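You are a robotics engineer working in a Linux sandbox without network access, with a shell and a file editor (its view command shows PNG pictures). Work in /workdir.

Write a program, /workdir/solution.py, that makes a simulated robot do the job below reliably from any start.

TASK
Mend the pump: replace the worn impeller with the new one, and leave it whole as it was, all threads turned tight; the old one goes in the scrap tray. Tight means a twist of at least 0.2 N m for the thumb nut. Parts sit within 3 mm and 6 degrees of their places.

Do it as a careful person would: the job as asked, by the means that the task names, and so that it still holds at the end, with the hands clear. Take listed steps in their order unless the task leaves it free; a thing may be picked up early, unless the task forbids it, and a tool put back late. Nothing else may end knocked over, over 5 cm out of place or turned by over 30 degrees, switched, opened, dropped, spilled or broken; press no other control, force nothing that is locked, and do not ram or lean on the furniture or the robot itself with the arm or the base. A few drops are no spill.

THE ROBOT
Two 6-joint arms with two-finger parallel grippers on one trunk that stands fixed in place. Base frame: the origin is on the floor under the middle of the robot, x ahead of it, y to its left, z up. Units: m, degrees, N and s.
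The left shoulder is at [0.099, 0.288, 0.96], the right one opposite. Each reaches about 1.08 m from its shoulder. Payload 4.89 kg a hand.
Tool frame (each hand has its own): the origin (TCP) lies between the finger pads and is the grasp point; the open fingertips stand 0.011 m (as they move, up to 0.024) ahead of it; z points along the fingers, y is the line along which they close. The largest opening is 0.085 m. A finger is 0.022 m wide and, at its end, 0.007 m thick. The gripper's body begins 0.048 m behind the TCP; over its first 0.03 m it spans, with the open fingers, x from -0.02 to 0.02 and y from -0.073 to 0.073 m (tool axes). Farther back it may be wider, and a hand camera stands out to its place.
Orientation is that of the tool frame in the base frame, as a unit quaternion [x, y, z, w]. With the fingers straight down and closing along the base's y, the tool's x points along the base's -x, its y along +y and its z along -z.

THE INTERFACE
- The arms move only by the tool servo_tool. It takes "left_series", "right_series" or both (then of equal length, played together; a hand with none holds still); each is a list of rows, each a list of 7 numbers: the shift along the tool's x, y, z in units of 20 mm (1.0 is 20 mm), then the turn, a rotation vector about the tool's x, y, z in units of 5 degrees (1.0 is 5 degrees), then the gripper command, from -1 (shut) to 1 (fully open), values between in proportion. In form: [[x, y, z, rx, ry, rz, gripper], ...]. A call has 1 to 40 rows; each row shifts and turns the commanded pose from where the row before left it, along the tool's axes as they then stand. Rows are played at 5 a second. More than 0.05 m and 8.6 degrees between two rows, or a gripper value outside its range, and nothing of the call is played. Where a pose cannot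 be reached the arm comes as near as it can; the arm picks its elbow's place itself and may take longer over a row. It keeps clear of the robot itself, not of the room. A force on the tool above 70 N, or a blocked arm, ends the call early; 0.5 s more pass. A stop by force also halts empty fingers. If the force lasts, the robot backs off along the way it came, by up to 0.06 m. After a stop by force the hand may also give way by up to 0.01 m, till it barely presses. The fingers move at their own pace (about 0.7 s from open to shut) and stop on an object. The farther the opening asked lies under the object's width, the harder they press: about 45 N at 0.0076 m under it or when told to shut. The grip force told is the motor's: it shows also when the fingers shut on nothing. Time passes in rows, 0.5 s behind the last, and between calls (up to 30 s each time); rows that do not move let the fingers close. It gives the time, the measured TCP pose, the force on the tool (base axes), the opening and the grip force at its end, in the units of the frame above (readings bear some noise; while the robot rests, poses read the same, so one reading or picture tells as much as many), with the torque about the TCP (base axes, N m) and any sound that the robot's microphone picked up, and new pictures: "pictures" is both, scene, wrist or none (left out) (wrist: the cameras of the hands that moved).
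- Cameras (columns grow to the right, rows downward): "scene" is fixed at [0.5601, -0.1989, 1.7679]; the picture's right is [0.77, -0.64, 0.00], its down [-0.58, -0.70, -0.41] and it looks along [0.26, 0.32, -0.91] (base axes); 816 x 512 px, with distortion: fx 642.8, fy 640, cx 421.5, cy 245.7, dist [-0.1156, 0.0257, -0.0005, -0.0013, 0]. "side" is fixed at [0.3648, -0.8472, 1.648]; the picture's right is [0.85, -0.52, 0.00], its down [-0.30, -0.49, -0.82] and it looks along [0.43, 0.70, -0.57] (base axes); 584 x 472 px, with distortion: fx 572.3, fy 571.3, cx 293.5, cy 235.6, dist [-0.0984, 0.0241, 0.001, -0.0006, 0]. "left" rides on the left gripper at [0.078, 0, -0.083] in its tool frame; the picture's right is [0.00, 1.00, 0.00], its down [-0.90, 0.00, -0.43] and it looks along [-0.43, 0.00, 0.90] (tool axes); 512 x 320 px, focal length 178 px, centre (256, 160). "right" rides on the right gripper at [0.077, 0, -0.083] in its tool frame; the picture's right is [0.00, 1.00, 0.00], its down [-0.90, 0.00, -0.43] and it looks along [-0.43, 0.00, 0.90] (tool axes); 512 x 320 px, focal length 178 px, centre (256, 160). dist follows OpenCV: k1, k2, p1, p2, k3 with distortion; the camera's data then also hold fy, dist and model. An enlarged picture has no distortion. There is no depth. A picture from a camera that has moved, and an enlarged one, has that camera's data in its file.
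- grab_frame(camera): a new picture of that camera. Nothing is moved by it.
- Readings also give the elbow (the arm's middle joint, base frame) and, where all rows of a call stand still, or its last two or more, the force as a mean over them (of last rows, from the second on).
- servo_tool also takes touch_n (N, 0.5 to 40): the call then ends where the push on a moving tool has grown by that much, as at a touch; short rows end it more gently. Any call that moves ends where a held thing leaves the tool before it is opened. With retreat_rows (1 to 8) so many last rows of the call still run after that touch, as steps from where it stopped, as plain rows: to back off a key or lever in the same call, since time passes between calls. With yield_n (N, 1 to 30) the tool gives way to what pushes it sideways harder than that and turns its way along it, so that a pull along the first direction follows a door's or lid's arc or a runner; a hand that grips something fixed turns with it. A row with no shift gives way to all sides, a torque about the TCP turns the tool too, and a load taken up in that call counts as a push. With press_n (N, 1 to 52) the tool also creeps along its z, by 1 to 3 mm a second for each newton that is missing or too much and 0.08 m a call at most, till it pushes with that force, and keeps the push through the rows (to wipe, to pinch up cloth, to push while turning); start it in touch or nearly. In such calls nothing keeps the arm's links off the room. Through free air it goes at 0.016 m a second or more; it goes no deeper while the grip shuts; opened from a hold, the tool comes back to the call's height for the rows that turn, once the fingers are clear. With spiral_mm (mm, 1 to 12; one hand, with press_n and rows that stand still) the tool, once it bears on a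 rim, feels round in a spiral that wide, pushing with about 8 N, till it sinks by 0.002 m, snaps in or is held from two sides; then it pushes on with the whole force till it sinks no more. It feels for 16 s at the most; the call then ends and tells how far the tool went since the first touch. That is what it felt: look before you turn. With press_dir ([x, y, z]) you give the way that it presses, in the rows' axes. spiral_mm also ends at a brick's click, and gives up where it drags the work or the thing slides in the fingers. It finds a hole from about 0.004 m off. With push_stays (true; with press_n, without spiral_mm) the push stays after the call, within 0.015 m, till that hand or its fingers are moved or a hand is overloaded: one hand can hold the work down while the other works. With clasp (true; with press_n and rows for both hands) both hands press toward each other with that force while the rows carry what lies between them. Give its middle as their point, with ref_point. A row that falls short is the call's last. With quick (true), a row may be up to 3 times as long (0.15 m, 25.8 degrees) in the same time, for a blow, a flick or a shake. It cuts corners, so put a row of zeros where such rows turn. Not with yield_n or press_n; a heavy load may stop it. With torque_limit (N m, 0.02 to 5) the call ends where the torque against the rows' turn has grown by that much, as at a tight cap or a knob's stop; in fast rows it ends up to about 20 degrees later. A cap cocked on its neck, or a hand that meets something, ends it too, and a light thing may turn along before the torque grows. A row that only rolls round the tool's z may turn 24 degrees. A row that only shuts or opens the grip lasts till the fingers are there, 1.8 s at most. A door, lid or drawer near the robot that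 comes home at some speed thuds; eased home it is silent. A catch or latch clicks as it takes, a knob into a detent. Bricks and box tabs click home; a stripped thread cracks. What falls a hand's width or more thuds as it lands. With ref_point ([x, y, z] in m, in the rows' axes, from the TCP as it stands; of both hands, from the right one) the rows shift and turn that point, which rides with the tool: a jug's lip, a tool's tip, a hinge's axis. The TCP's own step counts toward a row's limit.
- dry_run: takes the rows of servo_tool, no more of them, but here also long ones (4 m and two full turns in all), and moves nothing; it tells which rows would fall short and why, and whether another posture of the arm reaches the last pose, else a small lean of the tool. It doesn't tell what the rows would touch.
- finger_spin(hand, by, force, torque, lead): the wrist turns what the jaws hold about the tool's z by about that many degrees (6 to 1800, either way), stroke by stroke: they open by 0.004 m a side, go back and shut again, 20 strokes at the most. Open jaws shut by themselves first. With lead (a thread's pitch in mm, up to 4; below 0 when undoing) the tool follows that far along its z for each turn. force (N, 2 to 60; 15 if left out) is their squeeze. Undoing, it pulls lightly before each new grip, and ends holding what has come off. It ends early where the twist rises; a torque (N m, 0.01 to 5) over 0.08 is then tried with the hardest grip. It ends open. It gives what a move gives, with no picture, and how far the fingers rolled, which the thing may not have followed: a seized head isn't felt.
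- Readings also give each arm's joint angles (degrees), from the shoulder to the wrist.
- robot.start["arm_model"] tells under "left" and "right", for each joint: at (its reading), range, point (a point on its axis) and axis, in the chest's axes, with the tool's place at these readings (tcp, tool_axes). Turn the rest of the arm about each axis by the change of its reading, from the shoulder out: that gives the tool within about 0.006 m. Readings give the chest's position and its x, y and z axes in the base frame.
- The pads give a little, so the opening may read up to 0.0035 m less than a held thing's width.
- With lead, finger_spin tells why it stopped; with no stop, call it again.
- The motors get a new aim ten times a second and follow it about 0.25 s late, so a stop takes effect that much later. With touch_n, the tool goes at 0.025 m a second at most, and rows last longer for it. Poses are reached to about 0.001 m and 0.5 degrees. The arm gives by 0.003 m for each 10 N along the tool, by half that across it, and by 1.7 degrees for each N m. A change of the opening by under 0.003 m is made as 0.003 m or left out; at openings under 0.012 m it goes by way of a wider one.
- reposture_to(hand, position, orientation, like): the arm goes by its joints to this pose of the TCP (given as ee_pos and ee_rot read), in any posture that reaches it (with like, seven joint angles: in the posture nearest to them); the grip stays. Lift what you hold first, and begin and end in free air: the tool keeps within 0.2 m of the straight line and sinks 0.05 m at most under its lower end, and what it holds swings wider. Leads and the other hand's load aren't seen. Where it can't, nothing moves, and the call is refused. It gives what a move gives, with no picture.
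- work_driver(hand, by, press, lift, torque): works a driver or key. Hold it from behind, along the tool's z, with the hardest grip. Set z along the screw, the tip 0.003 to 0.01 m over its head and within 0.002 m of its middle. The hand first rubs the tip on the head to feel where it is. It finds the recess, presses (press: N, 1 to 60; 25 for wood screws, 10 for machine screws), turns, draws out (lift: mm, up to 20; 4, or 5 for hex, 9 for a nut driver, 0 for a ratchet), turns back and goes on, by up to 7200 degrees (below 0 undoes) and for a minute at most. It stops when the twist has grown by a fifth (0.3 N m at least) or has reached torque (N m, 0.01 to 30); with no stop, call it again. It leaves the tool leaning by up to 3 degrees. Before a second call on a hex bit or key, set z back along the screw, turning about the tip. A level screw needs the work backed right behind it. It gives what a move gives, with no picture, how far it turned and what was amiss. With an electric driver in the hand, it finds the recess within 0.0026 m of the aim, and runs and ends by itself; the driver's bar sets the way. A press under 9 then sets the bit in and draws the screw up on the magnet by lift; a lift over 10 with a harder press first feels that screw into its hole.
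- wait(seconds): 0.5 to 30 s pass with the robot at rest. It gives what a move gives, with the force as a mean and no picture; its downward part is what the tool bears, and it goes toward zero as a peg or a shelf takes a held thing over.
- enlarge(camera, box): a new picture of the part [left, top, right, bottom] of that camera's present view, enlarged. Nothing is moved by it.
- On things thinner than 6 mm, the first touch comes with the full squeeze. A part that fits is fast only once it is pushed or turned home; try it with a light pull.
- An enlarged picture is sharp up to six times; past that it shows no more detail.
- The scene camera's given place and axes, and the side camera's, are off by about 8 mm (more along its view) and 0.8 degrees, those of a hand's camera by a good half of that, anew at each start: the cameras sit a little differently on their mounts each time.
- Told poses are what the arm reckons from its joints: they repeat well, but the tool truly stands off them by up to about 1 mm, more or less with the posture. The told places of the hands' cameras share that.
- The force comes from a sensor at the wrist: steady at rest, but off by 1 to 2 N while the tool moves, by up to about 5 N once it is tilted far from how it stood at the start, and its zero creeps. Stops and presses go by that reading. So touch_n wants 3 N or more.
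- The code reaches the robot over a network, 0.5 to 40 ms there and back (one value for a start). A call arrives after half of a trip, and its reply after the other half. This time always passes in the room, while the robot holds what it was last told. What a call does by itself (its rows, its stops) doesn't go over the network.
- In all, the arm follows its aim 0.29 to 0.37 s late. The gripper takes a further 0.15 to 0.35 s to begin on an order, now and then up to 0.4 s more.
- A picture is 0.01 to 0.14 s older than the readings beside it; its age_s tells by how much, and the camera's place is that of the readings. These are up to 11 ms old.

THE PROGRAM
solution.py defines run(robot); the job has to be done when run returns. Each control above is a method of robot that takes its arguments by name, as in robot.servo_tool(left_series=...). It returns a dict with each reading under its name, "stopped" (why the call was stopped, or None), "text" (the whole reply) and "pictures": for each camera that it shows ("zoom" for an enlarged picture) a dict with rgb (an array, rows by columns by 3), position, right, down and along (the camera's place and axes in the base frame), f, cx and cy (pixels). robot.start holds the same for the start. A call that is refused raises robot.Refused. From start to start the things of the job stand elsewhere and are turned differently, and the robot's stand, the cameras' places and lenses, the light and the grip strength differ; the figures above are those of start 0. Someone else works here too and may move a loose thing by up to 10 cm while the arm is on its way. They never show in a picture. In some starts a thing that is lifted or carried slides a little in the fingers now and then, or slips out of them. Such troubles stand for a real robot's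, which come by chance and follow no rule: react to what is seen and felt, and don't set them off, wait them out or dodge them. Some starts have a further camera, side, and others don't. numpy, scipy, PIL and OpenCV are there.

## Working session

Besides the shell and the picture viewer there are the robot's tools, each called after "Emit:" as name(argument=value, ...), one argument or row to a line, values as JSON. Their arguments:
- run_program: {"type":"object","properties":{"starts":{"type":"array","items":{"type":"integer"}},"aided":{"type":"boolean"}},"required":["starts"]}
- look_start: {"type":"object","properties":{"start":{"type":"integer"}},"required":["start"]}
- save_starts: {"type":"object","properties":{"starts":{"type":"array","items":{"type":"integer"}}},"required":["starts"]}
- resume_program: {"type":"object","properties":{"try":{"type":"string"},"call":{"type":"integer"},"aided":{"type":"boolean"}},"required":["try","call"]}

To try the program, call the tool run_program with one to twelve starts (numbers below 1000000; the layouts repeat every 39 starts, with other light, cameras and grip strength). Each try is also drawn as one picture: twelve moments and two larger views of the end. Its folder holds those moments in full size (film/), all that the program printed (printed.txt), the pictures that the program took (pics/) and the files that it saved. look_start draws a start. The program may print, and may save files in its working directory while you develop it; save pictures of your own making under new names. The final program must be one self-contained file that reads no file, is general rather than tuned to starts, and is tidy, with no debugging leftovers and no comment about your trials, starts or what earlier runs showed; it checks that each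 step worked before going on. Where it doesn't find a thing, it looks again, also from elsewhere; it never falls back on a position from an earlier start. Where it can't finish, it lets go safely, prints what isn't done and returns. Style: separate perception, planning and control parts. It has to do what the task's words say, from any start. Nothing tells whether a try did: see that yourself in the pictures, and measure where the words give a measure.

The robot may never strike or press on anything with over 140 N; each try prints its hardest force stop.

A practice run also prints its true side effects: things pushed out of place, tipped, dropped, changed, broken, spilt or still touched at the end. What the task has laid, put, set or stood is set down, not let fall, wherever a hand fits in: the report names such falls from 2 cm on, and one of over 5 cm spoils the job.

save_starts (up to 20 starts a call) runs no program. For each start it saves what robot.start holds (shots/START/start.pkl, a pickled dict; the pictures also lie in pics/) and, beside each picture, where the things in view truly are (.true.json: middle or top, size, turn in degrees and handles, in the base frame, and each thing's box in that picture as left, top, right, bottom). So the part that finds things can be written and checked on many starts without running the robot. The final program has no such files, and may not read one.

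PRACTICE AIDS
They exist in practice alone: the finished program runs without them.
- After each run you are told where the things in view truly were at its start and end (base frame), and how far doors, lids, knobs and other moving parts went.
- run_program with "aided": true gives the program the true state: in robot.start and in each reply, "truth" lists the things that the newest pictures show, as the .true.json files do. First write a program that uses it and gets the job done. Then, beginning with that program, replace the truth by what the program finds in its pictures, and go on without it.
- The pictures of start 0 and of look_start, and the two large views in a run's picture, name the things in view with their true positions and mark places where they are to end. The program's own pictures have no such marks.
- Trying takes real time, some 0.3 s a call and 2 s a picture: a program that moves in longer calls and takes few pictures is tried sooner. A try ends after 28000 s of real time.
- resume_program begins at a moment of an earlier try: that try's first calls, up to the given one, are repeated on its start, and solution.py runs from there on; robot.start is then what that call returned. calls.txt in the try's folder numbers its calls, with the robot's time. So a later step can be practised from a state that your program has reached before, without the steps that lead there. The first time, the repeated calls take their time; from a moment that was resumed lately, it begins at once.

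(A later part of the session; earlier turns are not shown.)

```bash
cd /workdir && cat src/c_planning.py src/d_control.py
```

```text
# ======================================================================================
# Planning
# ======================================================================================

TILTS = (0, 10, -10, 18, -18, 26, -26, 32, -32)   # of the hand against the thing that it takes
ALL_TILTS = range(-178, 180, 5)
TILT_RANGE = (-58, 32)   # in which the hand and its camera stay clear of the bench
MAX_TWIST = 168          # of the wrist's last joint, either way
WIDE_OPEN = 85 * MM
HOVER = 0.06


@dataclass(eq=False)
class Thing:
    """A thing of the job: where it was last seen or left, and where it sits in the pump."""
    name: str
    shape: Shape
    place: np.ndarray = None
    seat: np.ndarray = None
    lost: bool = False

    def middle(self):
        return apply(self.place, self.shape.middle)

    def outline(self):
        return apply(self.place, self.shape.points)

    def in_doubt(self, what_happened):
        """Mark the thing as one to be looked for anew; gives the setback to raise."""
        self.lost = True
        return Setback(f"the {self.name} {what_happened}")

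    def height_over_seat(self):
        return self.place[2, 3] - self.seat[2, 3]

    def over_seat(self):
        return (not self.lost and self.seat is not None and apart(self.place, self.seat) < 4 * MM
                and -4 * MM < self.height_over_seat() < 10 * MM)


def hand_pose(position, yaw, tilt=0.0):
    """Fingers down, the camera behind them as seen along the yaw, their tips tilted forward."""
    return upright(position, yaw) @ pose(turn=(0, 180 - tilt, 0))


def withdrawn(tool, height):
    """The tool's pose, raised by about this height along the faces of the fingers."""
    return raised(tool, height) @ pose((0, -height * tool[2, 1], 0))


class Reach:
    """Where one arm can put its hand."""

    LINKS, WRIST_ASIDE, WRIST_AHEAD, HAND = 0.817, 0.134, 0.1, 0.242
    EASY_RANGE = 0.87

    def __init__(self, start, side):
        first_joint = np.array(start["arm_model"][side]["point"][0])
        self.shoulder = np.array(start["chest position"]) + first_joint @ np.array(start["chest axes"])
        self.sense = 1 if side == "left" else -1

    def bearing(self, position):
        x, y = position[:2] - self.shoulder[:2]
        return np.degrees(np.arctan2(y, x))

    def plane(self, tool):
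        """The bearing of the upright plane in which the arm's links lie."""
        wrist = apply(tool, (0, 0, -self.HAND))
        aside = np.arcsin(min(self.WRIST_ASIDE / norm(wrist[:2] - self.shoulder[:2]), 1))
        return self.bearing(wrist) + self.sense * np.degrees(aside)

    def twist(self, tool):
        return wrapped(yaw_of(tool) - self.plane(tool))

    def twisted(self, position, twist):
        """The upright hand pose at this position with the wrist's last joint at this angle."""
        return hand_pose(position, self.plane(hand_pose(position, 0)) + twist)

    def wrist_joints(self, tool):
        """The end of the forearm, and the middles of the wrist's joints from there to the hand."""
        aside = upright(yaw=self.plane(tool))[:3, 1]
        ahead = np.cross(tool[:3, 2], aside)
        last = apply(tool, (0, 0, -self.HAND))
        first = last - self.WRIST_AHEAD * ahead / norm(ahead)
        return np.array([first + self.sense * self.WRIST_ASIDE * aside, first, last])

    def bulk(self, tool, body):
        """Points on the body, given in the tool's frame, and on the undersides of the wrist's housings."""
        undersides = [(x, y, -0.06) for x, y in product((-0.04, 0, 0.04), repeat=2)]
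        return np.vstack([apply(tool, body), *(joint + undersides for joint in self.wrist_joints(tool))])

    def slack(self, tool):
        """How much shorter than the straight arm the links stand."""
        return self.LINKS - norm(self.wrist_joints(tool)[0] - self.shoulder)

    def allows(self, tool):
        return (min(self.slack(tool), self.slack(raised(tool, 0.03))) > 7 * MM and abs(self.twist(tool)) < MAX_TWIST
                and self.wrist_joints(tool)[:, 2].min() > tool[2, 3] + 0.075)

    def drawn_in(self, tool):
        """The pose, moved toward the shoulder as far as it takes to reach it."""
        tool = tool.copy()
        inward = self.shoulder[:2] - tool[:2, 3]
        for _ in range(500):
            if self.slack(tool) > 6 * MM:
                break
            tool[:2, 3] += inward / norm(inward) * MM
        return tool

    def way(self, start, goal, step, turn=8.0):
        """Poses from start to goal, in even steps, turning the way round that the wrist allows."""
        swing = self.twist(goal) - self.twist(start) + self.plane(goal) - self.plane(start)
        rest = turn_of(inv(start) @ upright(yaw=-swing) @ goal)
        shift = goal[:3, 3] - start[:3, 3]
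        count = int(max(norm(shift) / step, (abs(swing) + norm(rest)) / turn) + 0.999) or 1
        return [nudged(start @ pose(turn=share * rest), np.r_[share * shift, 0, 0, share * swing])
                for share in np.arange(count + 1) / count]


@cache
def hand_points(gap):
    """Points on the outside of the gripper and its camera, in the tool's frame."""
    tip, half = finger_tip(gap) / MM, gap / MM / 2
    slabs = [(tip, -11, 11, half + 8), (tip - 20, -11, 11, half + 11), (tip - 40, -18, 18, half + 21),
             (-48, -20, 20, 73), (-78, -40, 40, 73), (-62, 58, 100, 22), (-100, -50, 100, 45), (-240, -60, 60, 60)]
    return np.array([(x, y, z) for z, x0, x1, y1 in slabs
                     for x in np.linspace(x0, x1, int((x1 - x0) / 14) + 2)
                     for y in np.linspace(-y1, y1, int(y1 / 7) + 2)]) * MM


def posts(things):
    """The things as upright cylinders: rows of x, y, radius and the height of the top."""
    rows = [np.zeros((0, 4))]
    for thing in things:
        if lean_of(thing.place) < 10:
            tops, radii = apply(thing.place, thing.shape.solids[:, [0, 1, 4]]), thing.shape.solids[:, 2]
        else:
            tops, radii = thing.outline()[::3], 4 * MM
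        rows.append(np.insert(tops, 2, radii, axis=1))
    return np.vstack(rows)


def clearance(points, obstacles):
    near = (obstacles[:, :2] > points[:, :2].min(0) - 0.06) & (obstacles[:, :2] < points[:, :2].max(0) + 0.06)
    obstacles = obstacles[near.all(1)]
    beside = norm(points[:, None, :2] - obstacles[:, :2], axis=2) - obstacles[:, 2]
    return np.maximum(beside, points[:, None, 2] - obstacles[:, 3]).min(initial=1.0)


def travel_height(reach, way, body, obstacles, floor, margin=0.018):
    """The lowest height of the TCP at which the body, given in the tool's frame, passes over everything."""
    height = -np.inf
    for tool in way:
        points = reach.bulk(tool, body)
        near = norm(points[:, None, :2] - obstacles[:, :2], axis=2) < obstacles[:, 2] + margin
        height = max(height, tool[2, 3] + (np.where(near, obstacles[:, 3], floor) - points[:, None, 2]).max())
    return height + margin


def opening_for(shape, grip):
    return min(shape.pinch(grip)[0] + 16 * MM, WIDE_OPEN)


def awkwardness(reach, shape, place, grip, obstacles):
    """A cost of having the open hand round a thing: infinite if it cannot be, high if it is close to something."""
    tool = place @ grip
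    if not reach.allows(tool):
        return np.inf
    points = reach.bulk(tool, hand_points(opening_for(shape, grip)))
    crowding = max(0.0, 0.015 - clearance(points, obstacles))
    digging = max(0.0, apply(place, shape.points)[:, 2].min() - points[:, 2].min())
    return abs(reach.twist(tool)) / 180 + 200 * crowding + 2000 * digging + 30 * max(0.0, 0.025 - reach.slack(tool))


def grip_pose(shape, yaw, tilt=0.0):
    """The tool's pose, in the thing's frame, that pinches it on its axis with the tips at their height."""
    pad, cos, sin = 6 * MM, np.cos(np.radians(tilt)), np.sin(np.radians(tilt))
    width, tip_height = shape.pinch(hand_pose((0, 0, 0), yaw, tilt))
    height = tip_height + pad * cos + np.copysign(11 * MM * sin, cos)
    return hand_pose((0, 0, height), yaw, tilt) @ pose((0, 0, pad - finger_tip(width)))


def lean_left(tilt):
    """The lean that a thing held at this tilt keeps when the hand turns it as far upright as it may."""
    beyond = wrapped(tilt - np.mean(TILT_RANGE))
    return beyond - np.clip(beyond, -np.ptp(TILT_RANGE) / 2, np.ptp(TILT_RANGE) / 2)


def resting_pose(shape, hold, spot, yaw):
    """The pose in which a hand with this yaw sets the held thing down at the spot, as near upright as it can."""
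    grip = inv(hold)
    attitude = upright(yaw=yaw - yaw_of(grip)) @ pose(turn=lean_left(tilt_of(grip)) * grip[:3, 1])
    return shape.resting(attitude, spot)


def plan_release(reach, shape, hold, goals, obstacles):
    """Of these poses for the held thing, the one that suits the arm best, and its cost."""
    costs = [awkwardness(reach, shape, goal, inv(hold), obstacles) for goal in goals]
    return goals[int(np.argmin(costs))], min(costs)


def plan_grasp(arms, thing, tilts, obstacles, goals=None, worst=np.inf):
    """The arm and grip pose that take the thing best, and can bring it upright or to one of the goals; or None."""
    shape, options = thing.shape, []
    yaws = range(0, 360, 180 if shape is COVER else 15 if lean_of(thing.place) < 1 else 5)
    for tilt, yaw in product((tilt for tilt in tilts if abs(tilt) < 90 or len(shape.pinches) > 1), yaws):
        grip = grip_pose(shape, yaw, tilt)
        tool, lean = thing.place @ grip, lean_left(tilt)
        if TILT_RANGE[0] - 3 < tilt_of(tool) < TILT_RANGE[1] + 3:
            cost = (max(abs(tilt_of(tool)), abs(wrapped(tilt - lean))) / 12 + abs(lean) / 6 + 5 * abs(tool[2, 1])
                    + (0.6 if shape.period and yaw % 90 else 0))
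            options += [(cost + 0.2 * rank, arm, grip) for rank, arm in enumerate(arms)]
    best, best_cost = None, worst
    for cost, arm, grip in sorted(options, key=lambda option: option[0]):
        if cost < best_cost:
            cost += awkwardness(arm.reach, shape, thing.place, grip, obstacles)
        if cost < best_cost and goals is not None:
            cost += plan_release(arm.reach, shape, inv(grip), goals, obstacles[:0])[1]
        if cost < best_cost:
            best, best_cost = (arm, grip), cost
    return best


def any_yaw(position, step=15):
    return [upright(position, yaw) for yaw in range(0, 360, step)]


def seat_poses(part):
    """The poses in which a part goes into its seat."""
    return [part.seat @ upright(yaw=yaw) for yaw in np.arange(0, 360, part.shape.period or 360)]


def free_spot(bench, shape, obstacles, reaches, near):
    """A roomy place on the bench that all these arms reach, not far from the given pose."""
    cells = bench.cells[::2, ::2].reshape(-1, 2)
    room, inland = bench.room[::2, ::2].ravel(), bench.inland[::2, ::2].ravel()
    farthest = np.max([norm(cells - reach.shoulder[:2], axis=1) for reach in reaches], axis=0)
    usable = (room > shape.radius) & (farthest < Reach.EASY_RANGE)
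    cells, room, inland, farthest = cells[usable], room[usable], inland[usable], farthest[usable]
    elbow_room = (norm(cells[:, None] - obstacles[:, :2], axis=2) - obstacles[:, 2]).min(1)
    merit = (np.minimum(elbow_room - shape.radius, 0.045) + 0.6 * np.minimum(room - shape.radius, 0.08)
             + 0.4 * np.minimum(inland, 0.14) - 0.08 * norm(cells - near[:2, 3], axis=1) - 0.15 * farthest)
    merit[np.minimum(room, elbow_room) < shape.radius + 0.008] = -np.inf
    if merit.max(initial=-np.inf) == -np.inf:
        raise Unfinished("there is no free place on the bench")
    return np.r_[cells[merit.argmax()], bench.height]


# ======================================================================================
# Control
# ======================================================================================

STROKE = 2 * MAX_TWIST
STROKE_RISE = 1 * MM * STROKE / 360
THREAD_LENGTH = 6.5 * MM
NUT_OPENING = NUT.width + 9 * MM   # wider fingers would brush the cover
SNUG, TIGHT = 0.15, 0.32           # N m


class Arm:
    """One arm: its moves, its fingers and what they hold."""

    def __init__(self, robot, side):
        self.robot, self.side = robot, side
        self.reach = Reach(robot.start, side)
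        self.load, self.hold = None, None   # the held thing and its pose in the tool's frame
        self._read(robot.start)
        self.aim = self.tool                # the commanded pose, from which the next row starts
        self.opening = min(self.gap, WIDE_OPEN)
        self.camera = HandCamera(robot, self)

    def _read(self, reply):
        self.tool = pose(reply[f"{self.side}_ee_pos"])
        self.tool[:3, :3] = Rotation.from_quat(reply[f"{self.side}_ee_rot"]).as_matrix()
        self.gap = reply[f"{self.side}_finger_gap"]
        self.force = np.array(reply[f"{self.side}_wrist_force"])
        self.torque = reply[f"{self.side}_ft_torque"][2]

    def _row(self, shift=(0, 0, 0), turn=(0, 0, 0)):
        return [*(float(value) / 0.02 for value in shift), *(float(value) / 5 for value in turn),
                float(self.opening) / 0.0425 - 1]

    def _rows_to(self, goal, step):
        way = self.reach.way(self.aim, goal, step)
        changes = [inv(before) @ after for before, after in zip(way, way[1:])]
        return [self._row(change[:3, 3], turn_of(change)) for change in changes]

    def _rolling_rows(self, angle, rise=0.0, pace=24.0):
        """Rows that turn the upright hand anticlockwise, seen from above, about its own axis."""
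        count = int(abs(angle) / pace + 0.999) or 1
        return [self._row((0, 0, -rise / count), (0, 0, -np.clip(angle / count, -pace, pace)))] * count

    def _play(self, rows, **options):
        """Play the rows; tells why they were stopped, if they were."""
        stopped = None
        while rows and not stopped:
            reply = self.robot.servo_tool(**{f"{self.side}_series": rows[:40]}, **options)
            self._read(reply)
            for row in np.array(rows[:40]):
                self.aim = self.aim @ pose(row[:3] * 0.02, row[3:6] * 5)
            rows, stopped = rows[40:], reply["stopped"]
            if stopped or "press_n" in options:
                self.aim = self.tool
            if self.load is not None:
                self.load.place = self.tool @ self.hold
                if self.gap < self.load.shape.pinch(inv(self.hold))[0] - 5 * MM:
                    thing, self.load = self.load, None
                    raise thing.in_doubt("slipped out of the fingers")
        return stopped

    def _heed_readings(self):
        """In free air the tool stands at its aim but for friction, so the readings correct the aim in part."""
        miss = inv(self.aim) @ self.tool
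        part = 0.4 if norm(miss[:3, 3]) < 4 * MM else 1.0
        self.aim = self.aim @ pose(part * miss[:3, 3], part * turn_of(miss))

    def move(self, goal, step=0.03):
        for _ in range(2):
            stopped = self._play(self._rows_to(goal, step) + [self._row()])
            if stopped or norm(self.force) > 12:
                raise Setback(f"the {self.side} hand ran into something")
            self._heed_readings()
            if norm(self.tool[:3, 3] - goal[:3, 3]) < 6 * MM:
                return
        raise Setback(f"the {self.side} hand did not get where it should")

    def settle(self, goal, tolerance=0.35 * MM):
        """Move, and correct until the readings agree with the goal."""
        for _ in range(4):
            self.move(goal, 0.015)
            if apart(self.tool, goal) < tolerance and norm(turn_of(inv(self.tool) @ goal)) < 0.6:
                return

    def feel(self, goal, step=2 * MM, force=5.0):
        """Move slowly toward the goal; tells whether something was touched on the way."""
        return bool(self._play(self._rows_to(goal, step), touch_n=force))

    def wriggle(self):
        """Press the held part down, feeling round for its hole."""
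        self._play([self._row()] * 3, press_n=10, spiral_mm=3)

    def set_fingers(self, opening):
        if min(opening, WIDE_OPEN) != self.opening:
            self.opening = min(opening, WIDE_OPEN)
            self._play([self._row()])

    def shut_on(self, thing):
        width = thing.shape.pinch(inv(thing.place) @ self.tool)[0]
        self.set_fingers(0.0)
        for _ in range(2):
            if abs(self.gap - width) < 2 * MM:
                return
            self._play([self._row()] * 2)
        self.set_fingers(width + 9 * MM)
        raise thing.in_doubt("is not felt between the fingers")

    def take_up(self, thing):
        """Count the thing between the shut fingers as held."""
        self.load, self.hold = thing, inv(self.tool) @ thing.place
        self.hold[1, 3] = 0

    def release(self, opening):
        self.load = None
        self.set_fingers(opening)

    def regrip_nut(self, nut, twist):
        """Let go of a nut on its stud, wind the wrist to this twist, and grip it again."""
        position = apply(raised(nut.seat, nut.height_over_seat()) @ grip_pose(NUT, 0), (0, 0, 0))
        self.set_fingers(NUT_OPENING)
        now = self.reach.twist(self.aim)
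        self._play(self._rows_to(self.reach.twisted(position, now), 5 * MM) + self._rolling_rows(twist - now))
        self._heed_readings()
        self.shut_on(nut)

    def undo_stroke(self):
        """Turn the gripped nut one stroke up its thread, then pull lightly; tells whether it came free."""
        pull, height, force = 3 * MM, self.tool[2, 3] + STROKE_RISE, self.force[2]
        if self._play(self._rolling_rows(STROKE, STROKE_RISE) + [self._row((0, 0, -pull))] + [self._row()] * 2):
            raise Setback("the nut does not turn")
        if self.tool[2, 3] - height > 0.6 * pull and force - self.force[2] < 3:
            return True
        self._play([self._row((0, 0, pull))])
        return False

    def tighten_stroke(self):
        """Turn the gripped nut one stroke down its thread, pressing lightly; tells whether it became snug."""
        return bool(self._play([self._row((0, 0, MM))] + self._rolling_rows(-STROKE, -STROKE_RISE), torque_limit=SNUG))

    def tighten(self):
        """Turn the gripped nut slowly; tells whether it bears the twist, and whether it did so from the first."""
        twist, torque = self.reach.twist(self.tool), self.torque
        stopped = self._play(self._rolling_rows(-170, 0, 4.5), torque_limit=TIGHT)
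        at_once = bool(stopped) and twist - self.reach.twist(self.tool) < 22
        return at_once or abs(self.torque - torque) > 0.8 * TIGHT, at_once
```

```bash
cd /workdir && cat src/e_job.py
```

```text
# ======================================================================================
# The job
# ======================================================================================

USUAL_BENCH_HEIGHT = 0.73
NO_OBSTACLES = np.zeros((0, 4))
TALLEST_PART = COVER.height
ATTEMPTS = 8


class Workshop:
    """Both arms and all cameras, with what is known of the things: looking, taking and putting."""

    def __init__(self, robot):
        self.arms = [Arm(robot, side) for side in ("left", "right")]
        self.fixed_cameras = [FixedCamera(robot, name) for name in ("scene", "side") if name in robot.start["pictures"]]
        self.things, self.bench, self.pump = [], None, None
        self.working = None   # the arm that is out over the bench

    # ---- moving

    def obstacles(self, but=None):
        return posts(thing for thing in self.things if thing is not but)

    def surroundings(self, but):
        return np.vstack([self.obstacles(but), self.bench.strangers])

    def travel(self, arm, goal):
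        """Bring the hand, and what it holds, to the goal: up, over all that is known, and down."""
        if self.working not in (None, arm):
            self.rest(self.working)
        self.working = arm
        goal = arm.reach.drawn_in(goal)
        body = hand_points(arm.gap)
        if arm.load is not None:
            body = np.vstack([body, apply(arm.hold, bulk_points(arm.load.shape))])
        way = arm.reach.way(arm.tool, goal, 0.015)
        height = travel_height(way, body, self.obstacles(arm.load), self.pump.place[2, 3] + TALLEST_PART - 0.015)
        corners = [raised(end, height - end[2, 3]) for end in (arm.tool, goal) if end[2, 3] < height - 3 * MM]
        for corner in corners + [goal]:
            arm.move(arm.reach.drawn_in(corner), 0.04 if arm.load is None else 0.03)

    def rest(self, arm):
        """Take the hand out of the way, and out of the fixed cameras' view of the bench."""
        goal = arm.reach.twisted(arm.reach.shoulder + [0.42, 0.1 * arm.reach.sense, 0.08], 0)
        if self.pump is None:
            arm.move(goal, 0.04)
        else:
            self.travel(arm, goal)
        self.working = None

    def viewpoint(self, arm, place, height, twist=0):
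        return arm.reach.twisted(place[:3, 3] + [0, 0, height], twist)

    # ---- looking

    def survey(self):
        """Find the pump and measure it, and the cameras against it. Gives the scene camera's view."""
        for arm in self.arms:
            self.rest(arm)
        views = [camera.view() for camera in self.fixed_cameras]
        ahead = upright((0.85, 0, USUAL_BENCH_HEIGHT))
        for view in chain(views, (arm.camera.view() for arm in self.arms)):
            place = find_pump(view, ahead, 0.5)
            if place is not None:
                break
        else:
            raise Setback("the pump is not to be seen")
        self.pump = Thing("pump", WHOLE_PUMP, levelled(place))
        self.things = [self.pump]
        self.arms.sort(key=lambda arm: norm(arm.reach.shoulder[:2] - place[:2, 3]))
        self.feel_pump(self.arms[0])
        self.measure_pump(self.arms[0])
        self.calibrate_helper(self.arms[1])
        for camera, view in zip(self.fixed_cameras, views):
            place = find(view, WHOLE_PUMP, self.pump.place, 0.06, 5, UNSURE_HEIGHT, count=2)
            if place is not None:
                view.frame = self.pump.place @ inv(place) @ view.frame
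                camera.frame = view.frame
        return views[0]

    def feel_pump(self, arm):
        """Find the pump from close by, and learn its height by touching its top."""
        top = WHOLE_PUMP.height
        for twist in (0, -60, 60):
            self.travel(arm, self.viewpoint(arm, self.pump.place, top + 0.1, twist))
            place = find_pump(arm.camera.view(WHOLE_PUMP, self.pump.place, 0.03), self.pump.place, 0.06)
            if place is not None:
                break
        else:
            raise Setback("the pump is not to be seen from close by")
        self.pump.place = levelled(place)
        arm.set_fingers(0.0)
        on_top = self.viewpoint(arm, place, top + finger_tip(0))
        arm.move(arm.reach.drawn_in(raised(on_top, 0.025)))
        if not arm.feel(raised(on_top, -0.025), force=4):
            raise Setback("the fingers did not touch the top of the pump")
        self.pump.place[2, 3] = arm.tool[2, 3] - finger_tip(0) - top
        self.back_off(arm)
        arm.set_fingers(0.085)

    def sight_pump(self, arm):
        view = arm.camera.view(WHOLE_PUMP, self.pump.place, 5 * MM)
        place = find_pump(view, self.pump.place, 0.04, 8)
        if place is None:
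            raise Setback(f"the {arm.side} hand's camera does not find the pump")
        return view, place

    def measure_pump(self, arm):
        """Look at the pump from all round, which also shows how the hand's camera sits."""
        top, sightings = WHOLE_PUMP.height, []
        for twist, aside in ((-150, 0.03), (-75, -0.03), (0, 0.0), (75, 0.03), (150, -0.03)):
            beside = upright(self.pump.place[:3, 3], arm.reach.bearing(self.pump.place[:3, 3])) @ pose((0, aside, 0))
            arm.move(arm.reach.drawn_in(self.viewpoint(arm, beside, top + 0.055, twist)))
            sightings.append(self.sight_pump(arm))
        views, places = zip(*sightings)
        arm.camera.learn_bias(views)
        places = [arm.camera.bias @ place for place in places]
        place, arm.camera.mount, share = calibrate(views, WHOLE_PUMP, places, self.pump.place, STANDING)
        if share < GOOD_FIT:
            raise Setback("the views of the pump do not agree")
        self.pump.place = place

    def calibrate_helper(self, arm):
        """The other hand's camera needs less exactness: one look at the measured pump does."""
        self.travel(arm, self.viewpoint(arm, self.pump.place, WHOLE_PUMP.height + 0.07, -14 * arm.reach.sense))
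        view, place = self.sight_pump(arm)
        arm.camera.mount = calibrate([view], WHOLE_PUMP, [place], self.pump.place, FIXED)[1]

    def spot(self, view, thing, reach, wrong=()):
        """Search a view for a thing that stands somewhere on the bench; tells whether it is there."""
        def allowed(place):
            others = [other.place for other in self.things
                      if other is not thing and TRAY not in (other.shape, thing.shape) and not other.lost]
            return ((self.bench is None or self.bench.carries(place))
                    and all(apart(place, other) > 0.02 for other in [*others, *wrong]))

        guess = levelled(thing.place, self.pump.place[2, 3])
        place = find(view, thing.shape, guess, reach, play=STANDING + [0, 0, 0.004, 0, 0, 0], allowed=allowed, count=10)
        if place is not None:
            thing.place, thing.lost = raised(place, guess[2, 3] - place[2, 3]), False
        return place is not None

    def seek(self, thing, wrong=()):
        """Find a lost thing: with the hands' cameras from several sides, and with the fixed cameras."""
        print(f"Looking for the {thing.name}.")
        last = upright((*thing.place[:2, 3], self.pump.place[2, 3]))
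        stations = (((0, 0), 0), ((0, 0.12), -90), ((0, -0.12), 90), ((-0.12, 0), 160), ((0, 0.3), 0), ((0, -0.3), 0))
        for number, ((x, y), twist) in enumerate(stations):
            if number == 1 and self.working.load is None:
                self.rest(self.working)
                if any(self.spot(camera.view(), thing, 0.6, wrong) for camera in self.fixed_cameras):
                    return
            centre = last @ pose((x, y, 0))
            arm = next((arm for arm in self.arms if arm.load is not None),
                       min(self.arms, key=lambda arm: norm(arm.reach.shoulder - centre[:3, 3])))
            self.travel(arm, self.viewpoint(arm, centre, 0.21, twist))
            if self.spot(arm.camera.view(), thing, 0.35, wrong):
                return
            if thing.seat is not None and self.sight(arm, thing, thing.seat):
                return
        raise Setback(f"the {thing.name} is not to be found")

    def sight(self, arm, thing, guess):
        """Measure a thing with the camera of the hand that hovers over it; tells whether it is there."""
        view = arm.camera.view(thing.shape, guess, 0.015)
        levels = [self.bench.height] + ([thing.seat[2, 3]] if thing.seat is not None else [])
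        known_height = any(abs(guess[2, 3] - level) < MM for level in levels)
        for play in [STANDING] * known_height + [UNSURE_HEIGHT]:
            place = find(view, thing.shape, levelled(guess), 0.02, play=play, count=3)
            if place is not None:
                thing.place, thing.lost = place, False
                return True
        return False

    def approach(self, thing, plan):
        """Hover over a thing until it is seen where the plan has it; gives that plan."""
        wrong = []
        for _ in range(8):
            if thing.lost:
                self.seek(thing, wrong[1:])
            arm, grip = chosen = plan()
            if arm.load is None:
                arm.set_fingers(thing.shape.width + SPARE_OPENING)
            self.travel(arm, raised(thing.place @ grip, HOVER))
            expected = thing.place
            if not self.sight(arm, thing, expected):
                print(f"The {thing.name} is not where it was.")
                wrong.append(expected)
                thing.lost = not self.spot(arm.camera.view(), thing, 0.18, wrong)
            elif apart(thing.place, expected) < 8 * MM and abs(wrapped(yaw_of(thing.place) - yaw_of(expected))) < 10:
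                return chosen
        raise Setback(f"the {thing.name} could not be pinned down")

    def check_hold(self, arm):
        """See how the held thing sits in the fingers; tells whether that could be made out."""
        hold = find_in_fingers(arm.camera.view_of_load(), arm.load.shape, arm.hold)
        if hold is not None:
            arm.hold = hold
        return hold is not None

    # ---- taking and putting

    def reach_down(self, arm, thing, grip):
        """From hovering over a thing, bring the open fingers round it."""
        goal = thing.place @ grip
        arm.settle(raised(goal, thing.shape.height - thing.shape.tip_height + 8 * MM), 0.8 * MM)
        if arm.feel(goal, 4 * MM) and arm.tool[2, 3] > goal[2, 3] + 2 * MM:
            raise Setback(f"the fingers met something on their way to the {thing.name}")

    def grasp(self, arm, thing, grip):
        """From hovering over a thing, take hold of it, if a last look shows it between the fingers."""
        self.reach_down(arm, thing, grip)
        view = arm.camera.view(thing.shape, thing.place, 8 * MM)
        if fit([view], thing.shape, thing.place, STANDING / 5, 2 * MM).share < 0.8 * GOOD_FIT:
            raise Setback(f"the {thing.name} is not between the fingers")
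        arm.shut_on(thing)
        self.lift(arm, thing)

    def lift(self, arm, thing):
        arm.take_up(thing)
        if arm.feel(raised(arm.tool, 0.024), 5 * MM, 15):
            arm.release(thing.shape.width + 9 * MM)
            raise Setback(f"the {thing.name} does not come away")

    def take(self, thing, arms, tilts, goals=None):
        """Take a thing so that it can be brought to one of the goals, by way of the bench if need be."""
        def plan():
            nonlocal direct
            in_pump = thing.over_seat()
            around = NO_OBSTACLES if in_pump else self.surroundings(thing)
            chosen = plan_grasp(arms, thing, (0,) if in_pump else tilts, around, goals, worst=4)
            direct = chosen is not None
            chosen = chosen or plan_grasp(self.arms, thing, (0,) if in_pump else TILTS, around)
            if chosen is None:
                raise Unfinished(f"the {thing.name} lies out of reach")
            return chosen

        direct = False
        for _ in range(3):
            arm, grip = self.approach(thing, plan)
            self.grasp(arm, thing, grip)
            if direct:
                return arm
            self.put_aside(arm, self.arms)
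        raise Setback(f"no good grip on the {thing.name} was found")

    def bring_over(self, arm, goals, height):
        """Carry the held thing to this height over the handiest of the goals; gives that goal."""
        goal, cost = plan_release(arm.reach, arm.load.shape, arm.hold, goals, self.surroundings(arm.load))
        if cost == np.inf:
            raise Setback(f"the {arm.load.name} cannot be brought there as it is held")
        self.travel(arm, raised(goal, height) @ inv(arm.hold))
        return goal

    def set_down(self, arm, goals):
        """Lower the held thing until it stands at one of the goals, let go, and see how it stands."""
        thing = arm.load
        goal = self.bring_over(arm, goals, TALLEST_PART + 5 * MM)
        seen = self.check_hold(arm)
        arm.move(raised(goal, thing.place[2, 3] - goal[2, 3]) @ inv(arm.hold), 0.015)
        if not arm.feel(raised(goal, -0.015) @ inv(arm.hold), 4 * MM):
            raise Setback(f"the {thing.name} found nothing to stand on")
        if seen and thing.place[2, 3] > goal[2, 3] + 5 * MM:
            self.bench.keep_off(goal, thing.shape.radius)
            raise Setback(f"something is in the way of the {thing.name}")
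        arm.release(thing.shape.width + SPARE_OPENING)
        thing.place = levelled(thing.place, goal[2, 3])
        self.back_off(arm, HOVER)
        if not self.sight(arm, thing, thing.place):
            thing.lost = True
            raise Setback(f"the {thing.name} does not stand where it was put")

    def back_off(self, arm, height=0.03):
        arm.move(arm.reach.drawn_in(raised(arm.tool, height)), 0.015)

    def put_aside(self, arm, arms):
        """Stand the held thing on a free place of the bench that these arms reach."""
        thing = arm.load
        spot = free_spot(self.bench, thing.shape, self.obstacles(thing), [each.reach for each in arms], thing.place)
        self.set_down(arm, any_yaw(spot))

    def recover(self):
        """After a setback: get the hand clear, and stand whatever it holds on the bench."""
        arm = self.working
        if arm is None:
            return
        if arm.load is None:
            arm.set_fingers(max(arm.opening, min(arm.gap + 9 * MM, 0.085)))
        self.back_off(arm)
        if arm.load is not None:
            self.put_aside(arm, {arm, self.arms[0]})

    def leave(self):
        """Let go safely and take the hand away."""
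        self.recover()
        if self.working is not None:
            self.rest(self.working)


class Repair:
    """The steps of the job. Each checks its result, and can be begun anew after a setback."""

    def __init__(self, robot):
        self.shop = Workshop(robot)
        self.arm = None   # the arm that works at the pump
        self.nuts = [Thing("first nut", NUT), Thing("second nut", NUT)]
        self.cover, self.plate = Thing("cover", COVER), Thing("inlet plate", PLATE)
        self.worn, self.new = Thing("worn impeller", WORN_IMPELLER), Thing("new impeller", NEW_IMPELLER)
        self.tray = Thing("scrap tray", TRAY)

    def steps(self):
        def each(words, step, parts):
            return [(words.format(part.name), partial(step, part)) for part in parts]

        return [("find the pump, the new impeller and the tray", self.get_ready),
                *each("take off the {}", self.take_off, [*self.nuts, self.cover, self.plate]),
                ("put the worn impeller in the scrap tray", self.scrap),
                *each("fit the {}", self.fit_part, [self.new, self.plate, self.cover]),
                ("start the first nut", partial(self.run_down, self.nuts[0], 5)),
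                *each("screw down the {}", self.screw_down, self.nuts[::-1]),
                ("tighten both nuts", self.tighten_nuts)]

    def attempt(self, step):
        for number in range(ATTEMPTS):
            try:
                if number:
                    self.shop.recover()
                return step()
            except Setback as setback:
                print(f"Setback: {setback}.")
        raise Unfinished("there were too many setbacks")

    def get_ready(self):
        shop = self.shop
        view = shop.survey()
        self.arm, pump = shop.arms[0], shop.pump
        seats = {self.nuts[0]: (STUD_Y, NUT_Z), self.nuts[1]: (-STUD_Y, NUT_Z),
                 self.cover: (0, COVER_Z), self.plate: (0, PLATE_Z), self.worn: (0, IMPELLER_Z)}
        for part, (y, z) in seats.items():
            part.place = part.seat = pump.place @ pose((0, y * MM, z * MM))
        for thing in (self.new, self.tray):
            thing.place = pump.place
            if not shop.spot(view, thing, 0.7):
                shop.seek(thing)
        shop.bench = Bench(view, pump.place, [pump, self.new, self.tray])
        pump.shape = PUMP_BODY
        shop.things += [*seats, self.new, self.tray]

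    def reach_for_nut(self, nut):
        """Bring the open fingers round a nut on its stud; tells whether it is on its stud."""
        def plan():
            return self.arm, inv(nut.place) @ self.arm.reach.twisted(apply(nut.place @ grip_pose(NUT, 0), (0, 0, 0)), 0)

        if nut.lost:
            self.shop.seek(nut)
        if nut.over_seat():
            _, grip = self.shop.approach(nut, plan)
        if nut.over_seat():
            self.arm.set_fingers(NUT_OPENING)
            self.shop.reach_down(self.arm, nut, grip)
        return nut.over_seat()

    def unscrew(self, nut):
        """With the fingers round a nut on its stud, undo it and lift it off."""
        arm = self.arm
        for _ in range(12):
            arm.regrip_nut(nut, -MAX_TWIST)
            if arm.undo_stroke():
                nut.place = arm.tool @ inv(grip_pose(NUT, 0))
                return self.shop.lift(arm, nut)
            nut.place = raised(nut.seat, min(nut.height_over_seat() + STROKE_RISE, THREAD_LENGTH))
        raise Setback(f"the {nut.name} does not come off")

    def take_off(self, part):
        shop, arm = self.shop, self.arm
        if part.shape is NUT and self.reach_for_nut(part):
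            self.unscrew(part)
        else:
            arm = shop.take(part, shop.arms, TILTS)
        shop.put_aside(arm, {arm, self.arm})

    def in_tray(self):
        inside = apply(inv(self.tray.place), self.worn.place[:3, 3])
        return (abs(inside[:2]) < TRAY_INSIDE - 0.02).all() and abs(inside[2] - TRAY_FLOOR) < 5 * MM

    def scrap(self):
        shop, worn, tray = self.shop, self.worn, self.tray

        def goals():
            return any_yaw(tray.place[:3, 3] + [0, 0, TRAY_FLOOR])

        def plan():
            goal, cost = plan_release(arm.reach, worn.shape, arm.hold, goals(), shop.bench.strangers)
            if cost == np.inf:
                raise Setback("the tray has moved out of this hand's reach")
            return arm, inv(tray.place) @ raised(goal, 0.02) @ inv(arm.hold)

        if self.new.seat is None:
            shop.approach(worn, lambda: plan_grasp([self.arm], worn, (0,), NO_OBSTACLES))
            if not worn.over_seat():
                raise Setback("the worn impeller is not to be seen on its shaft")
            self.new.seat = worn.seat = upright(worn.seat[:3, 3], yaw_of(worn.place))
        for thing in (worn, tray):
            if thing.lost:
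                shop.seek(thing)
        if self.in_tray():
            return
        arm = shop.take(worn, shop.arms, TILTS, goals())
        shop.approach(tray, plan)
        shop.set_down(arm, goals())
        tray.lost = not shop.sight(arm, tray, tray.place)
        if tray.lost or not self.in_tray():
            raise Setback("the worn impeller is not seen in the tray")

    def insert(self, part, entry, rest=0.0):
        """Lower a part into its seat, from this height over it down to the height where it comes to rest."""
        shop, arm = self.shop, self.arm
        shop.take(part, [arm], (0,), seat_poses(part))
        goal = shop.bring_over(arm, seat_poses(part), entry + 0.012)
        for _ in range(3):
            if not shop.check_hold(arm) or lean_of(arm.tool @ arm.hold) > 8:
                raise Setback(f"the {part.name} does not sit in the fingers as it should")
            arm.settle(raised(goal, entry + 4 * MM) @ inv(arm.hold))
            arm.feel(raised(goal, rest - 4 * MM) @ inv(arm.hold))
            if part.place[2, 3] > goal[2, 3] + rest + 2.5 * MM:
                arm.wriggle()
            if part.place[2, 3] < goal[2, 3] + rest + 2.5 * MM:
                arm.release(NUT_OPENING if part.shape is NUT else part.shape.width + SPARE_OPENING)
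                part.place = raised(goal, rest)
                return
            arm.move(raised(arm.tool, goal[2, 3] + entry + 0.012 - part.place[2, 3]), 0.01)
        raise Setback(f"the {part.name} does not go into its place")

    def check_seated(self, part):
        def sits_right(place):
            turn = wrapped(yaw_of(place) - yaw_of(expected), part.shape.period) if part.shape.period else 0
            return norm(place[:3, 3] - expected[:3, 3]) < 2.7 * MM and max(lean_of(place), abs(turn)) < 5

        shop, arm, expected = self.shop, self.arm, part.place
        shop.back_off(arm)
        shop.travel(arm, shop.viewpoint(arm, expected, grip_pose(part.shape, 0)[2, 3] + HOVER))
        view = arm.camera.view(part.shape, expected, 0.01)
        place = find(view, part.shape, expected, 5 * MM, play=LOOSE, count=2)
        if place is None:
            part.lost = True
            raise Setback(f"the {part.name} is not seen in its place")
        centred = fit([view], part.shape, upright(expected[:3, 3], yaw_of(place)), CENTRED, 3 * MM)
        if not sits_right(place) and not (centred.share > GOOD_FIT and sits_right(centred.place)):
            part.place = place
            raise Setback(f"the {part.name} does not sit right")

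    def fit_part(self, part):
        self.insert(part, {NEW_IMPELLER: 21 * MM, PLATE: 11 * MM, COVER: 20 * MM}[part.shape])
        self.check_seated(part)

    def run_down(self, nut, strokes):
        """Set a nut on its stud if need be and turn it down by so many strokes at most; tells whether it is snug."""
        arm, snug = self.arm, False
        if not self.reach_for_nut(nut):
            self.insert(nut, (STUD_TOP - NUT_Z) * MM, THREAD_LENGTH)
        while strokes and not snug:
            arm.regrip_nut(nut, MAX_TWIST)
            snug, strokes = arm.tighten_stroke(), strokes - 1
            nut.place = raised(nut.seat, 0 if snug else max(nut.height_over_seat() - STROKE_RISE, 0))
        arm.set_fingers(NUT_OPENING)
        return snug

    def screw_down(self, nut):
        if not self.run_down(nut, 10):
            raise Setback(f"the {nut.name} does not get snug")
        self.check_seated(nut)

    def tighten(self, nut):
        """Tighten a nut until it holds; tells whether it held from the first."""
        if not self.reach_for_nut(nut):
            raise Setback(f"the {nut.name} is not on its stud")
        for grips in range(6):
            self.arm.regrip_nut(nut, 90)
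            if self.arm.tighten():
                self.arm.set_fingers(NUT_OPENING)
                nut.place = nut.seat
                self.check_seated(nut)
                return grips == 0
        raise Setback(f"the {nut.name} does not get tight")

    def tighten_nuts(self):
        """Go from nut to nut until tightening the one has left the other tight."""
        self.tighten(self.nuts[0])
        if not any(self.tighten(nut) for nut in self.nuts[::-1] * 3):
            raise Setback("the nuts keep giving way")


def run(robot):
    repair = Repair(robot)
    steps = repair.steps()
    try:
        while steps:
            repair.attempt(steps[0][1])
            print(f"Done: {steps.pop(0)[0]}.")
    except (Unfinished, robot.Refused) as reason:
        print(f"Giving up, as {reason}. Not done: {'; '.join(name for name, _ in steps)}.")
    try:
        repair.attempt(repair.shop.leave)
    except (Unfinished, robot.Refused) as reason:
        print(f"The hand could not be taken away, as {reason}.")
```

```bash
cd /workdir && cat dev/dbg.py dev/build.sh dev/t_common.py dev/t7.py dev/edit.py; ls dev runs
```

```text
# ---- debug harness (development only)
import pickle as _pickle, time as _time, traceback as _tb, sys as _sys
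np.set_printoptions(precision=1, suppress=True, linewidth=220)
import builtins as _b
_LOG = []
def print(*a):
    line = " ".join(map(str, a)); _LOG.append(line)
    if not line.startswith((" ", "Done")): _b.print(f"[{_S['n']}] " + line[:150] if "Traceback" not in line else line)
_S = {"n": 0, "t": 0.0, "truth": {}, "k": 0}
def _show(p): return None if p is None else np.r_[p[:3, 3] * 1000, turn_of(p)]
def _stack():
    return ">".join(f.name for f in _tb.extract_stack()[:-2] if not f.name.startswith(("_", "<")) and f.name not in ("run", "attempt", "call") and "solution" in f.filename)
def _name(shape): return next(k for k, v in globals().items() if v is shape)
def _overlay(view, shape, place, tag):
    k = 1.5 if view.size[0] < 900 else 1
    im = cv2.resize(np.clip(view.image, 0, 255).astype("u1")[:, :, ::-1], None, fx=k, fy=k)
    if place is not None:
        w = apply(place, shape.points); seen = view.sees(w) & ~hidden_by_solids(shape.solids, shape.points, apply(inv(place), view.frame[:3, 3]))
        for (u, v), s in zip((view.project(w) + .5) * k - .5, seen):
            if abs(u) < 1e4 and abs(v) < 1e4: cv2.circle(im, (int(u * 16), int(v * 16)), 18, (0, 255, 0) if s else (255, 0, 255), -1, cv2.LINE_AA, 4)
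    _S["k"] += 1
    cv2.putText(im, f"{_S['n']} {tag}", (3, 20), 0, 0.7, (255, 255, 0), 2)
    cv2.imwrite(f"o{_S['n']:03d}_{_S['k']:03d}_{tag.split()[0]}.jpg", im)
def _keep(view, shape, guess, result, kind, *more):
    v = dict(view.__dict__); v["image"] = cv2.imencode(".png", np.clip(view.image + .5, 0, 255).astype("u1"))[1]
    if v["load"] is not None: v["load"] = (_name(v["load"][0]), v["load"][1])
    _pickle.dump(dict(view=v, shape=_name(shape), guess=guess, result=result, kind=kind, more=more, stack=_stack()), open(f"v{_S['n']:03d}_{_S['k']:03d}_{kind}_{_name(shape)}.pkl", "wb"))
class _Robot:
    def __init__(self, robot): self._r = robot; self.start = robot.start; self.Refused = robot.Refused
    def __getattr__(self, name):
        def call(**kw):
            r = getattr(self._r, name)(**kw); _S["n"] += 1; _S["t"] = r.get("time", _S["t"])
            if name == "servo_tool":
                s = "left" if "left_series" in kw else "right"
                T = pose(r[s + "_ee_pos"]); T[:3, :3] = Rotation.from_quat(r[s + "_ee_rot"]).as_matrix()
                opt = {k: v for k, v in kw.items() if "series" not in k}
                print(f"  #{_S['n']} t{r['time']:.0f} {s[0]} {len(kw[s + '_series'])}r {opt or ''} p{T[:3, 3] * 1000} yaw{yaw_of(T):.1f} lean{lean_of(T):.1f} j7 {r[s + '_joint angles'][6]:.0f} gap{r[s + '_finger_gap'] * 1000:.1f} F{np.array(r[s + '_wrist_force'])} Tz{r[s + '_ft_torque'][2]:.3f} {_stack()}"
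                      + (" STOP " + r['stopped'].replace("stopped in ", "").replace("; the commanded pose is now the measured one", "").replace("the force on the tool changed by as much as was asked", "touch").replace("the torque grew by the amount asked", "torque") if r["stopped"] else "") + "".join(" ** " + l for l in r["text"].splitlines() if l.strip() and "joints allow" not in l and not l.startswith(("left_", "right_", "time", "chest", "truth", "stopped"))and len(l) < 300))
            else:
                print(f"  #{_S['n']} {name} {kw} {_stack()}")
            for th in r.get("truth") or []:
                if "centre" not in th: continue
                key = (th["name"], tuple(th["centre"]), th.get("tilt"), th.get("yaw"))
                if key not in _S["truth"] and name != "servo_tool":
                    _S["truth"][key] = 1; print("      truth", th["name"], th["centre"], "yaw", th.get("yaw"), "tilt", th.get("tilt"), "foot", th.get("foot_top_z"))
            return r
        return call
_find, _fif, _run, _calibrate, _seated = find, find_in_fingers, run, calibrate, Repair.check_seated
def find(view, shape, guess, reach, *a, **k):
    t = _time.process_time(); p = _find(view, shape, guess, reach, *a, **k)
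    share = match(view, shape, p, 2.5).share if p is not None else 0
    print(f"    find {_name(shape)} guess {_show(guess)} -> {_show(p)} share {share:.2f} ({_time.process_time() - t:.1f}s)")
    _overlay(view, shape, p if p is not None else guess, f"{_name(shape)} {share:.2f}"); _keep(view, shape, guess, p, "find", reach, k.get("play"))
    return p
def find_in_fingers(view, shape, hold):
    t = _time.process_time(); p = _fif(view, shape, hold)
    share = match(view, shape, p, 2.5).share if p is not None else 0
    print(f"    held {_name(shape)} at {hold[:3, 3] * 1000} change {None if p is None else np.r_[(p - hold)[:3, 3] * 1000, turn_of(p @ inv(hold))]} share {share:.2f} ({_time.process_time() - t:.1f}s)")
    _overlay(view, shape, p if p is not None else hold, f"held{_name(shape)} {share:.2f}"); _keep(view, shape, hold, p, "held")
    return p
def calibrate(*a):
    r = _calibrate(*a); print("    calibrate", _show(r[0]), "mount", np.array2string(_show(r[1]), precision=2), "share", round(r[2], 2)); return r
_fit = fit
def fit(view, shape, guess, play, doubt):
    r = _fit(view, shape, guess, play, doubt)
    who = _sys._getframe(1).f_code.co_name
    if who.startswith(("check", "grasp")):
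        print(f"    {who} {_name(shape)} {np.r_[(r[0] - guess)[:3, 3] * 1000, turn_of(r[0] @ inv(guess))]} share {r[1].share:.2f}"); _overlay(view, shape, r[0], f"{who}{_name(shape)} {r[1].share:.2f}"); _keep(view, shape, guess, r[0], who)
    return r
_heed = Arm._heed_readings
def _heeding(self):
    print(f"      miss {(self.tool - self.aim)[:3, 3] * 1000} {turn_of(self.tool @ inv(self.aim))}"); _heed(self)
Arm._heed_readings = _heeding
def run(robot):
    t = _time.time()
    try: _run(_Robot(robot))
    except Exception: print(_tb.format_exc())
    print("sim", _S["t"], "real", round(_time.time() - t), "calls", _S["n"])
    open("log.txt", "w").write("\n".join(_LOG))
#!/bin/bash
cd /workdir
cat src/[a-e]_*.py > solution.py
if [ "$1" != clean ]; then cat dev/dbg.py >> solution.py; fi
python3 -c "import ast,sys; ast.parse(open('/workdir/solution.py').read())" && wc -l solution.py
import pickle,json,time,glob,sys,os
src=''.join(open(f).read() for f in sorted(glob.glob('/workdir/src/[a-z]_*.py')))
exec(compile(src,'src','exec'))
np.set_printoptions(precision=2,suppress=True,linewidth=200)
def overlay(view,items,k=2.0,crop=None,txt=''):
    im=cv2.resize(np.clip(view.image,0,255).astype('u1')[:,:,::-1],None,fx=k,fy=k,interpolation=cv2.INTER_CUBIC)
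    for shape,place in items:
        if place is None: continue
        w=apply(place,shape.points); seen=view.sees(w)&~hidden_by_solids(shape.solids,shape.points,apply(inv(place),view.frame[:3,3]))
        for (u,v),s in zip((view.project(w)+.5)*k-.5,seen):
            if abs(u)<1e4 and abs(v)<1e4: cv2.circle(im,(int(u*16),int(v*16)),14,(0,255,0) if s else (255,0,255),-1,cv2.LINE_AA,4)
    if crop is not None:
        u,v=(view.project(crop[0])*k).astype(int); h=crop[1]; im=np.pad(im,((h,h),(h,h),(0,0)))[v:v+2*h,u:u+2*h].copy()
    cv2.putText(im,txt,(3,16),0,0.55,(255,255,0),2)
    return im
def sheet(T,cols,out='/workdir/dev/m.png'):
    T=list(T)
    while len(T)%cols: T.append(T[0]*0)
    cv2.imwrite(out,np.vstack([np.hstack(T[i:i+cols]) for i in range(0,len(T),cols)]))
def truth(s,cam='scene'):
    j=json.load(open(f'/workdir/shots/{s}/pics/000_{cam}.true.json')); L=j if isinstance(j,list) else j['things']
    return {t['name']:t for t in L}
def show(p): return None if p is None else np.r_[p[:3,3]*1000,turn_of(p)]
from t_common import *
def load(f):
    d=pickle.load(open(f,'rb')); v=View.__new__(View); v.__dict__.update(d['view'])
    v.image=cv2.imdecode(v.image,1).astype(np.float32)
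    if v.load is not None: v.load=(globals()[v.load[0]],v.load[1])
    d['view']=v; d['shape']=globals()[d['shape']]; return d
if __name__=='__main__':
    T=[]
    for s in (2,4,12):
        d=load(glob.glob(f'/workdir/runs/011_start{s}/v008_*.pkl')[0]); print(s,show(d['guess']))
        best=None
        for rise in (0,10,-10,20,-20,30,-30,40,-40):
            t=time.time(); p=find(d['view'],WHOLE_PUMP,raised(d['guess'],rise*MM),0.05,180,UNSURE_HEIGHT+[0,0,0,.7,.7,0],count=2)
            print('  ',rise,show(p),p is not None and round(match(d['view'],WHOLE_PUMP,p,2.5).share,2),round(time.time()-t,1))
            if best is None: best=p
        T.append(cv2.resize(overlay(d['view'],[(WHOLE_PUMP,best)],1.5),(800,500)))
    d=load('/workdir/runs/011_start14/v136_019_held_COVER.pkl'); t=time.time()
    p=find_in_fingers(d['view'],COVER,d['guess']); print(np.r_[(p-d['guess'])[:3,3]*1000,turn_of(p@inv(d['guess']))],match(d['view'],COVER,p,2.5).share,time.time()-t)
    T.append(cv2.resize(overlay(d['view'],[(COVER,p)],1.5),(800,500)))
    sheet(T,2)
def sub(path, old, new):
    s=open(path).read(); assert s.count(old)==1,(path,old,s.count(old)); open(path,'w').write(s.replace(old,new))
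A='/workdir/src/a_shapes.py'; P='/workdir/src/b_perception.py'; L='/workdir/src/c_planning.py'; C='/workdir/src/d_control.py'; J='/workdir/src/e_job.py'
dev:
G.pkl
G2.pkl
G3.pkl
G4.pkl
build.sh
col.py
dbg.py
e1.py
e10.py
e2.py
e3.py
e4.py
e5.py
e6.py
e7.py
e8.py
e9.py
edit.py
explib.py
g1.py
g2.py
g3.py
g4.py
geo.py
m.png
m1.png
m2.png
mont.py
montage.py
src_012
t1.py
t10.py
t11.py
t2.py
t3.py
t4.py
t5.py
t6.py
t7.py
t8.py
t9.py
t_common.py

runs:
002_start0
003_start0
004_start0
005_start0
006_start1
007_start1
008_start1
009_start1
010_start0
010_start1
011_start12
011_start13
011_start14
011_start2
011_start3
011_start4
011_start5
011_start9
012_start10
012_start11
012_start12
012_start14
012_start15
012_start17
012_start19
012_start2
012_start4
012_start6
012_start7
012_start8
013_start39
013_start40
013_start44
013_start49
013_start54
013_start55
013_start57
013_start79
013_start8
013_start84
013_start89
013_start94
014_start79
015_start79
```

```bash
cd /workdir && ls runs/013_start55 | grep -v -E '^(o|v)[0-9]' ; cat runs/013_start55/printed.txt | head -40; echo; cat runs/013_start79/printed.txt | head -40; ls runs/013_start55/film
```

```text
calls.txt
film
film.png
log.txt
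pics
printed.txt
solution.py
[310] Setback: the second nut slipped out of the fingers.
[312] Looking for the second nut.
[338] Setback: the fingers did not get hold of the second nut.
[349] Setback: the second nut is not between the fingers.
[358] Setback: the second nut is not between the fingers.
[367] Setback: the second nut is not between the fingers.
[376] Setback: the second nut is not between the fingers.
[385] Setback: the second nut is not between the fingers.
[394] Setback: the second nut is not between the fingers.
[394] Giving up, as there were too many setbacks. Not done: screw down the second nut; screw down the first nut; tighten both nuts.
[398] sim 711.8 real 1107 calls 398

[141] Setback: something is in the way of the cover.
[147] Setback: something is in the way of the cover.
[153] Setback: something is in the way of the cover.
[154] Giving up, as there is no free place on the bench. Not done: take off the cover; take off the inlet plate; put the worn impeller in the scrap tray; fi
[155] The hand could not be taken away, as there is no free place on the bench.
[155] sim 340.2 real 572 calls 155
00_0s.png
01_17s.png
02_66s.png
03_90s.png
04_131s.png
05_165s.png
06_231s.png
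07_286s.png
08_401s.png
09_495s.png
10_650s.png
11_712s.png
```

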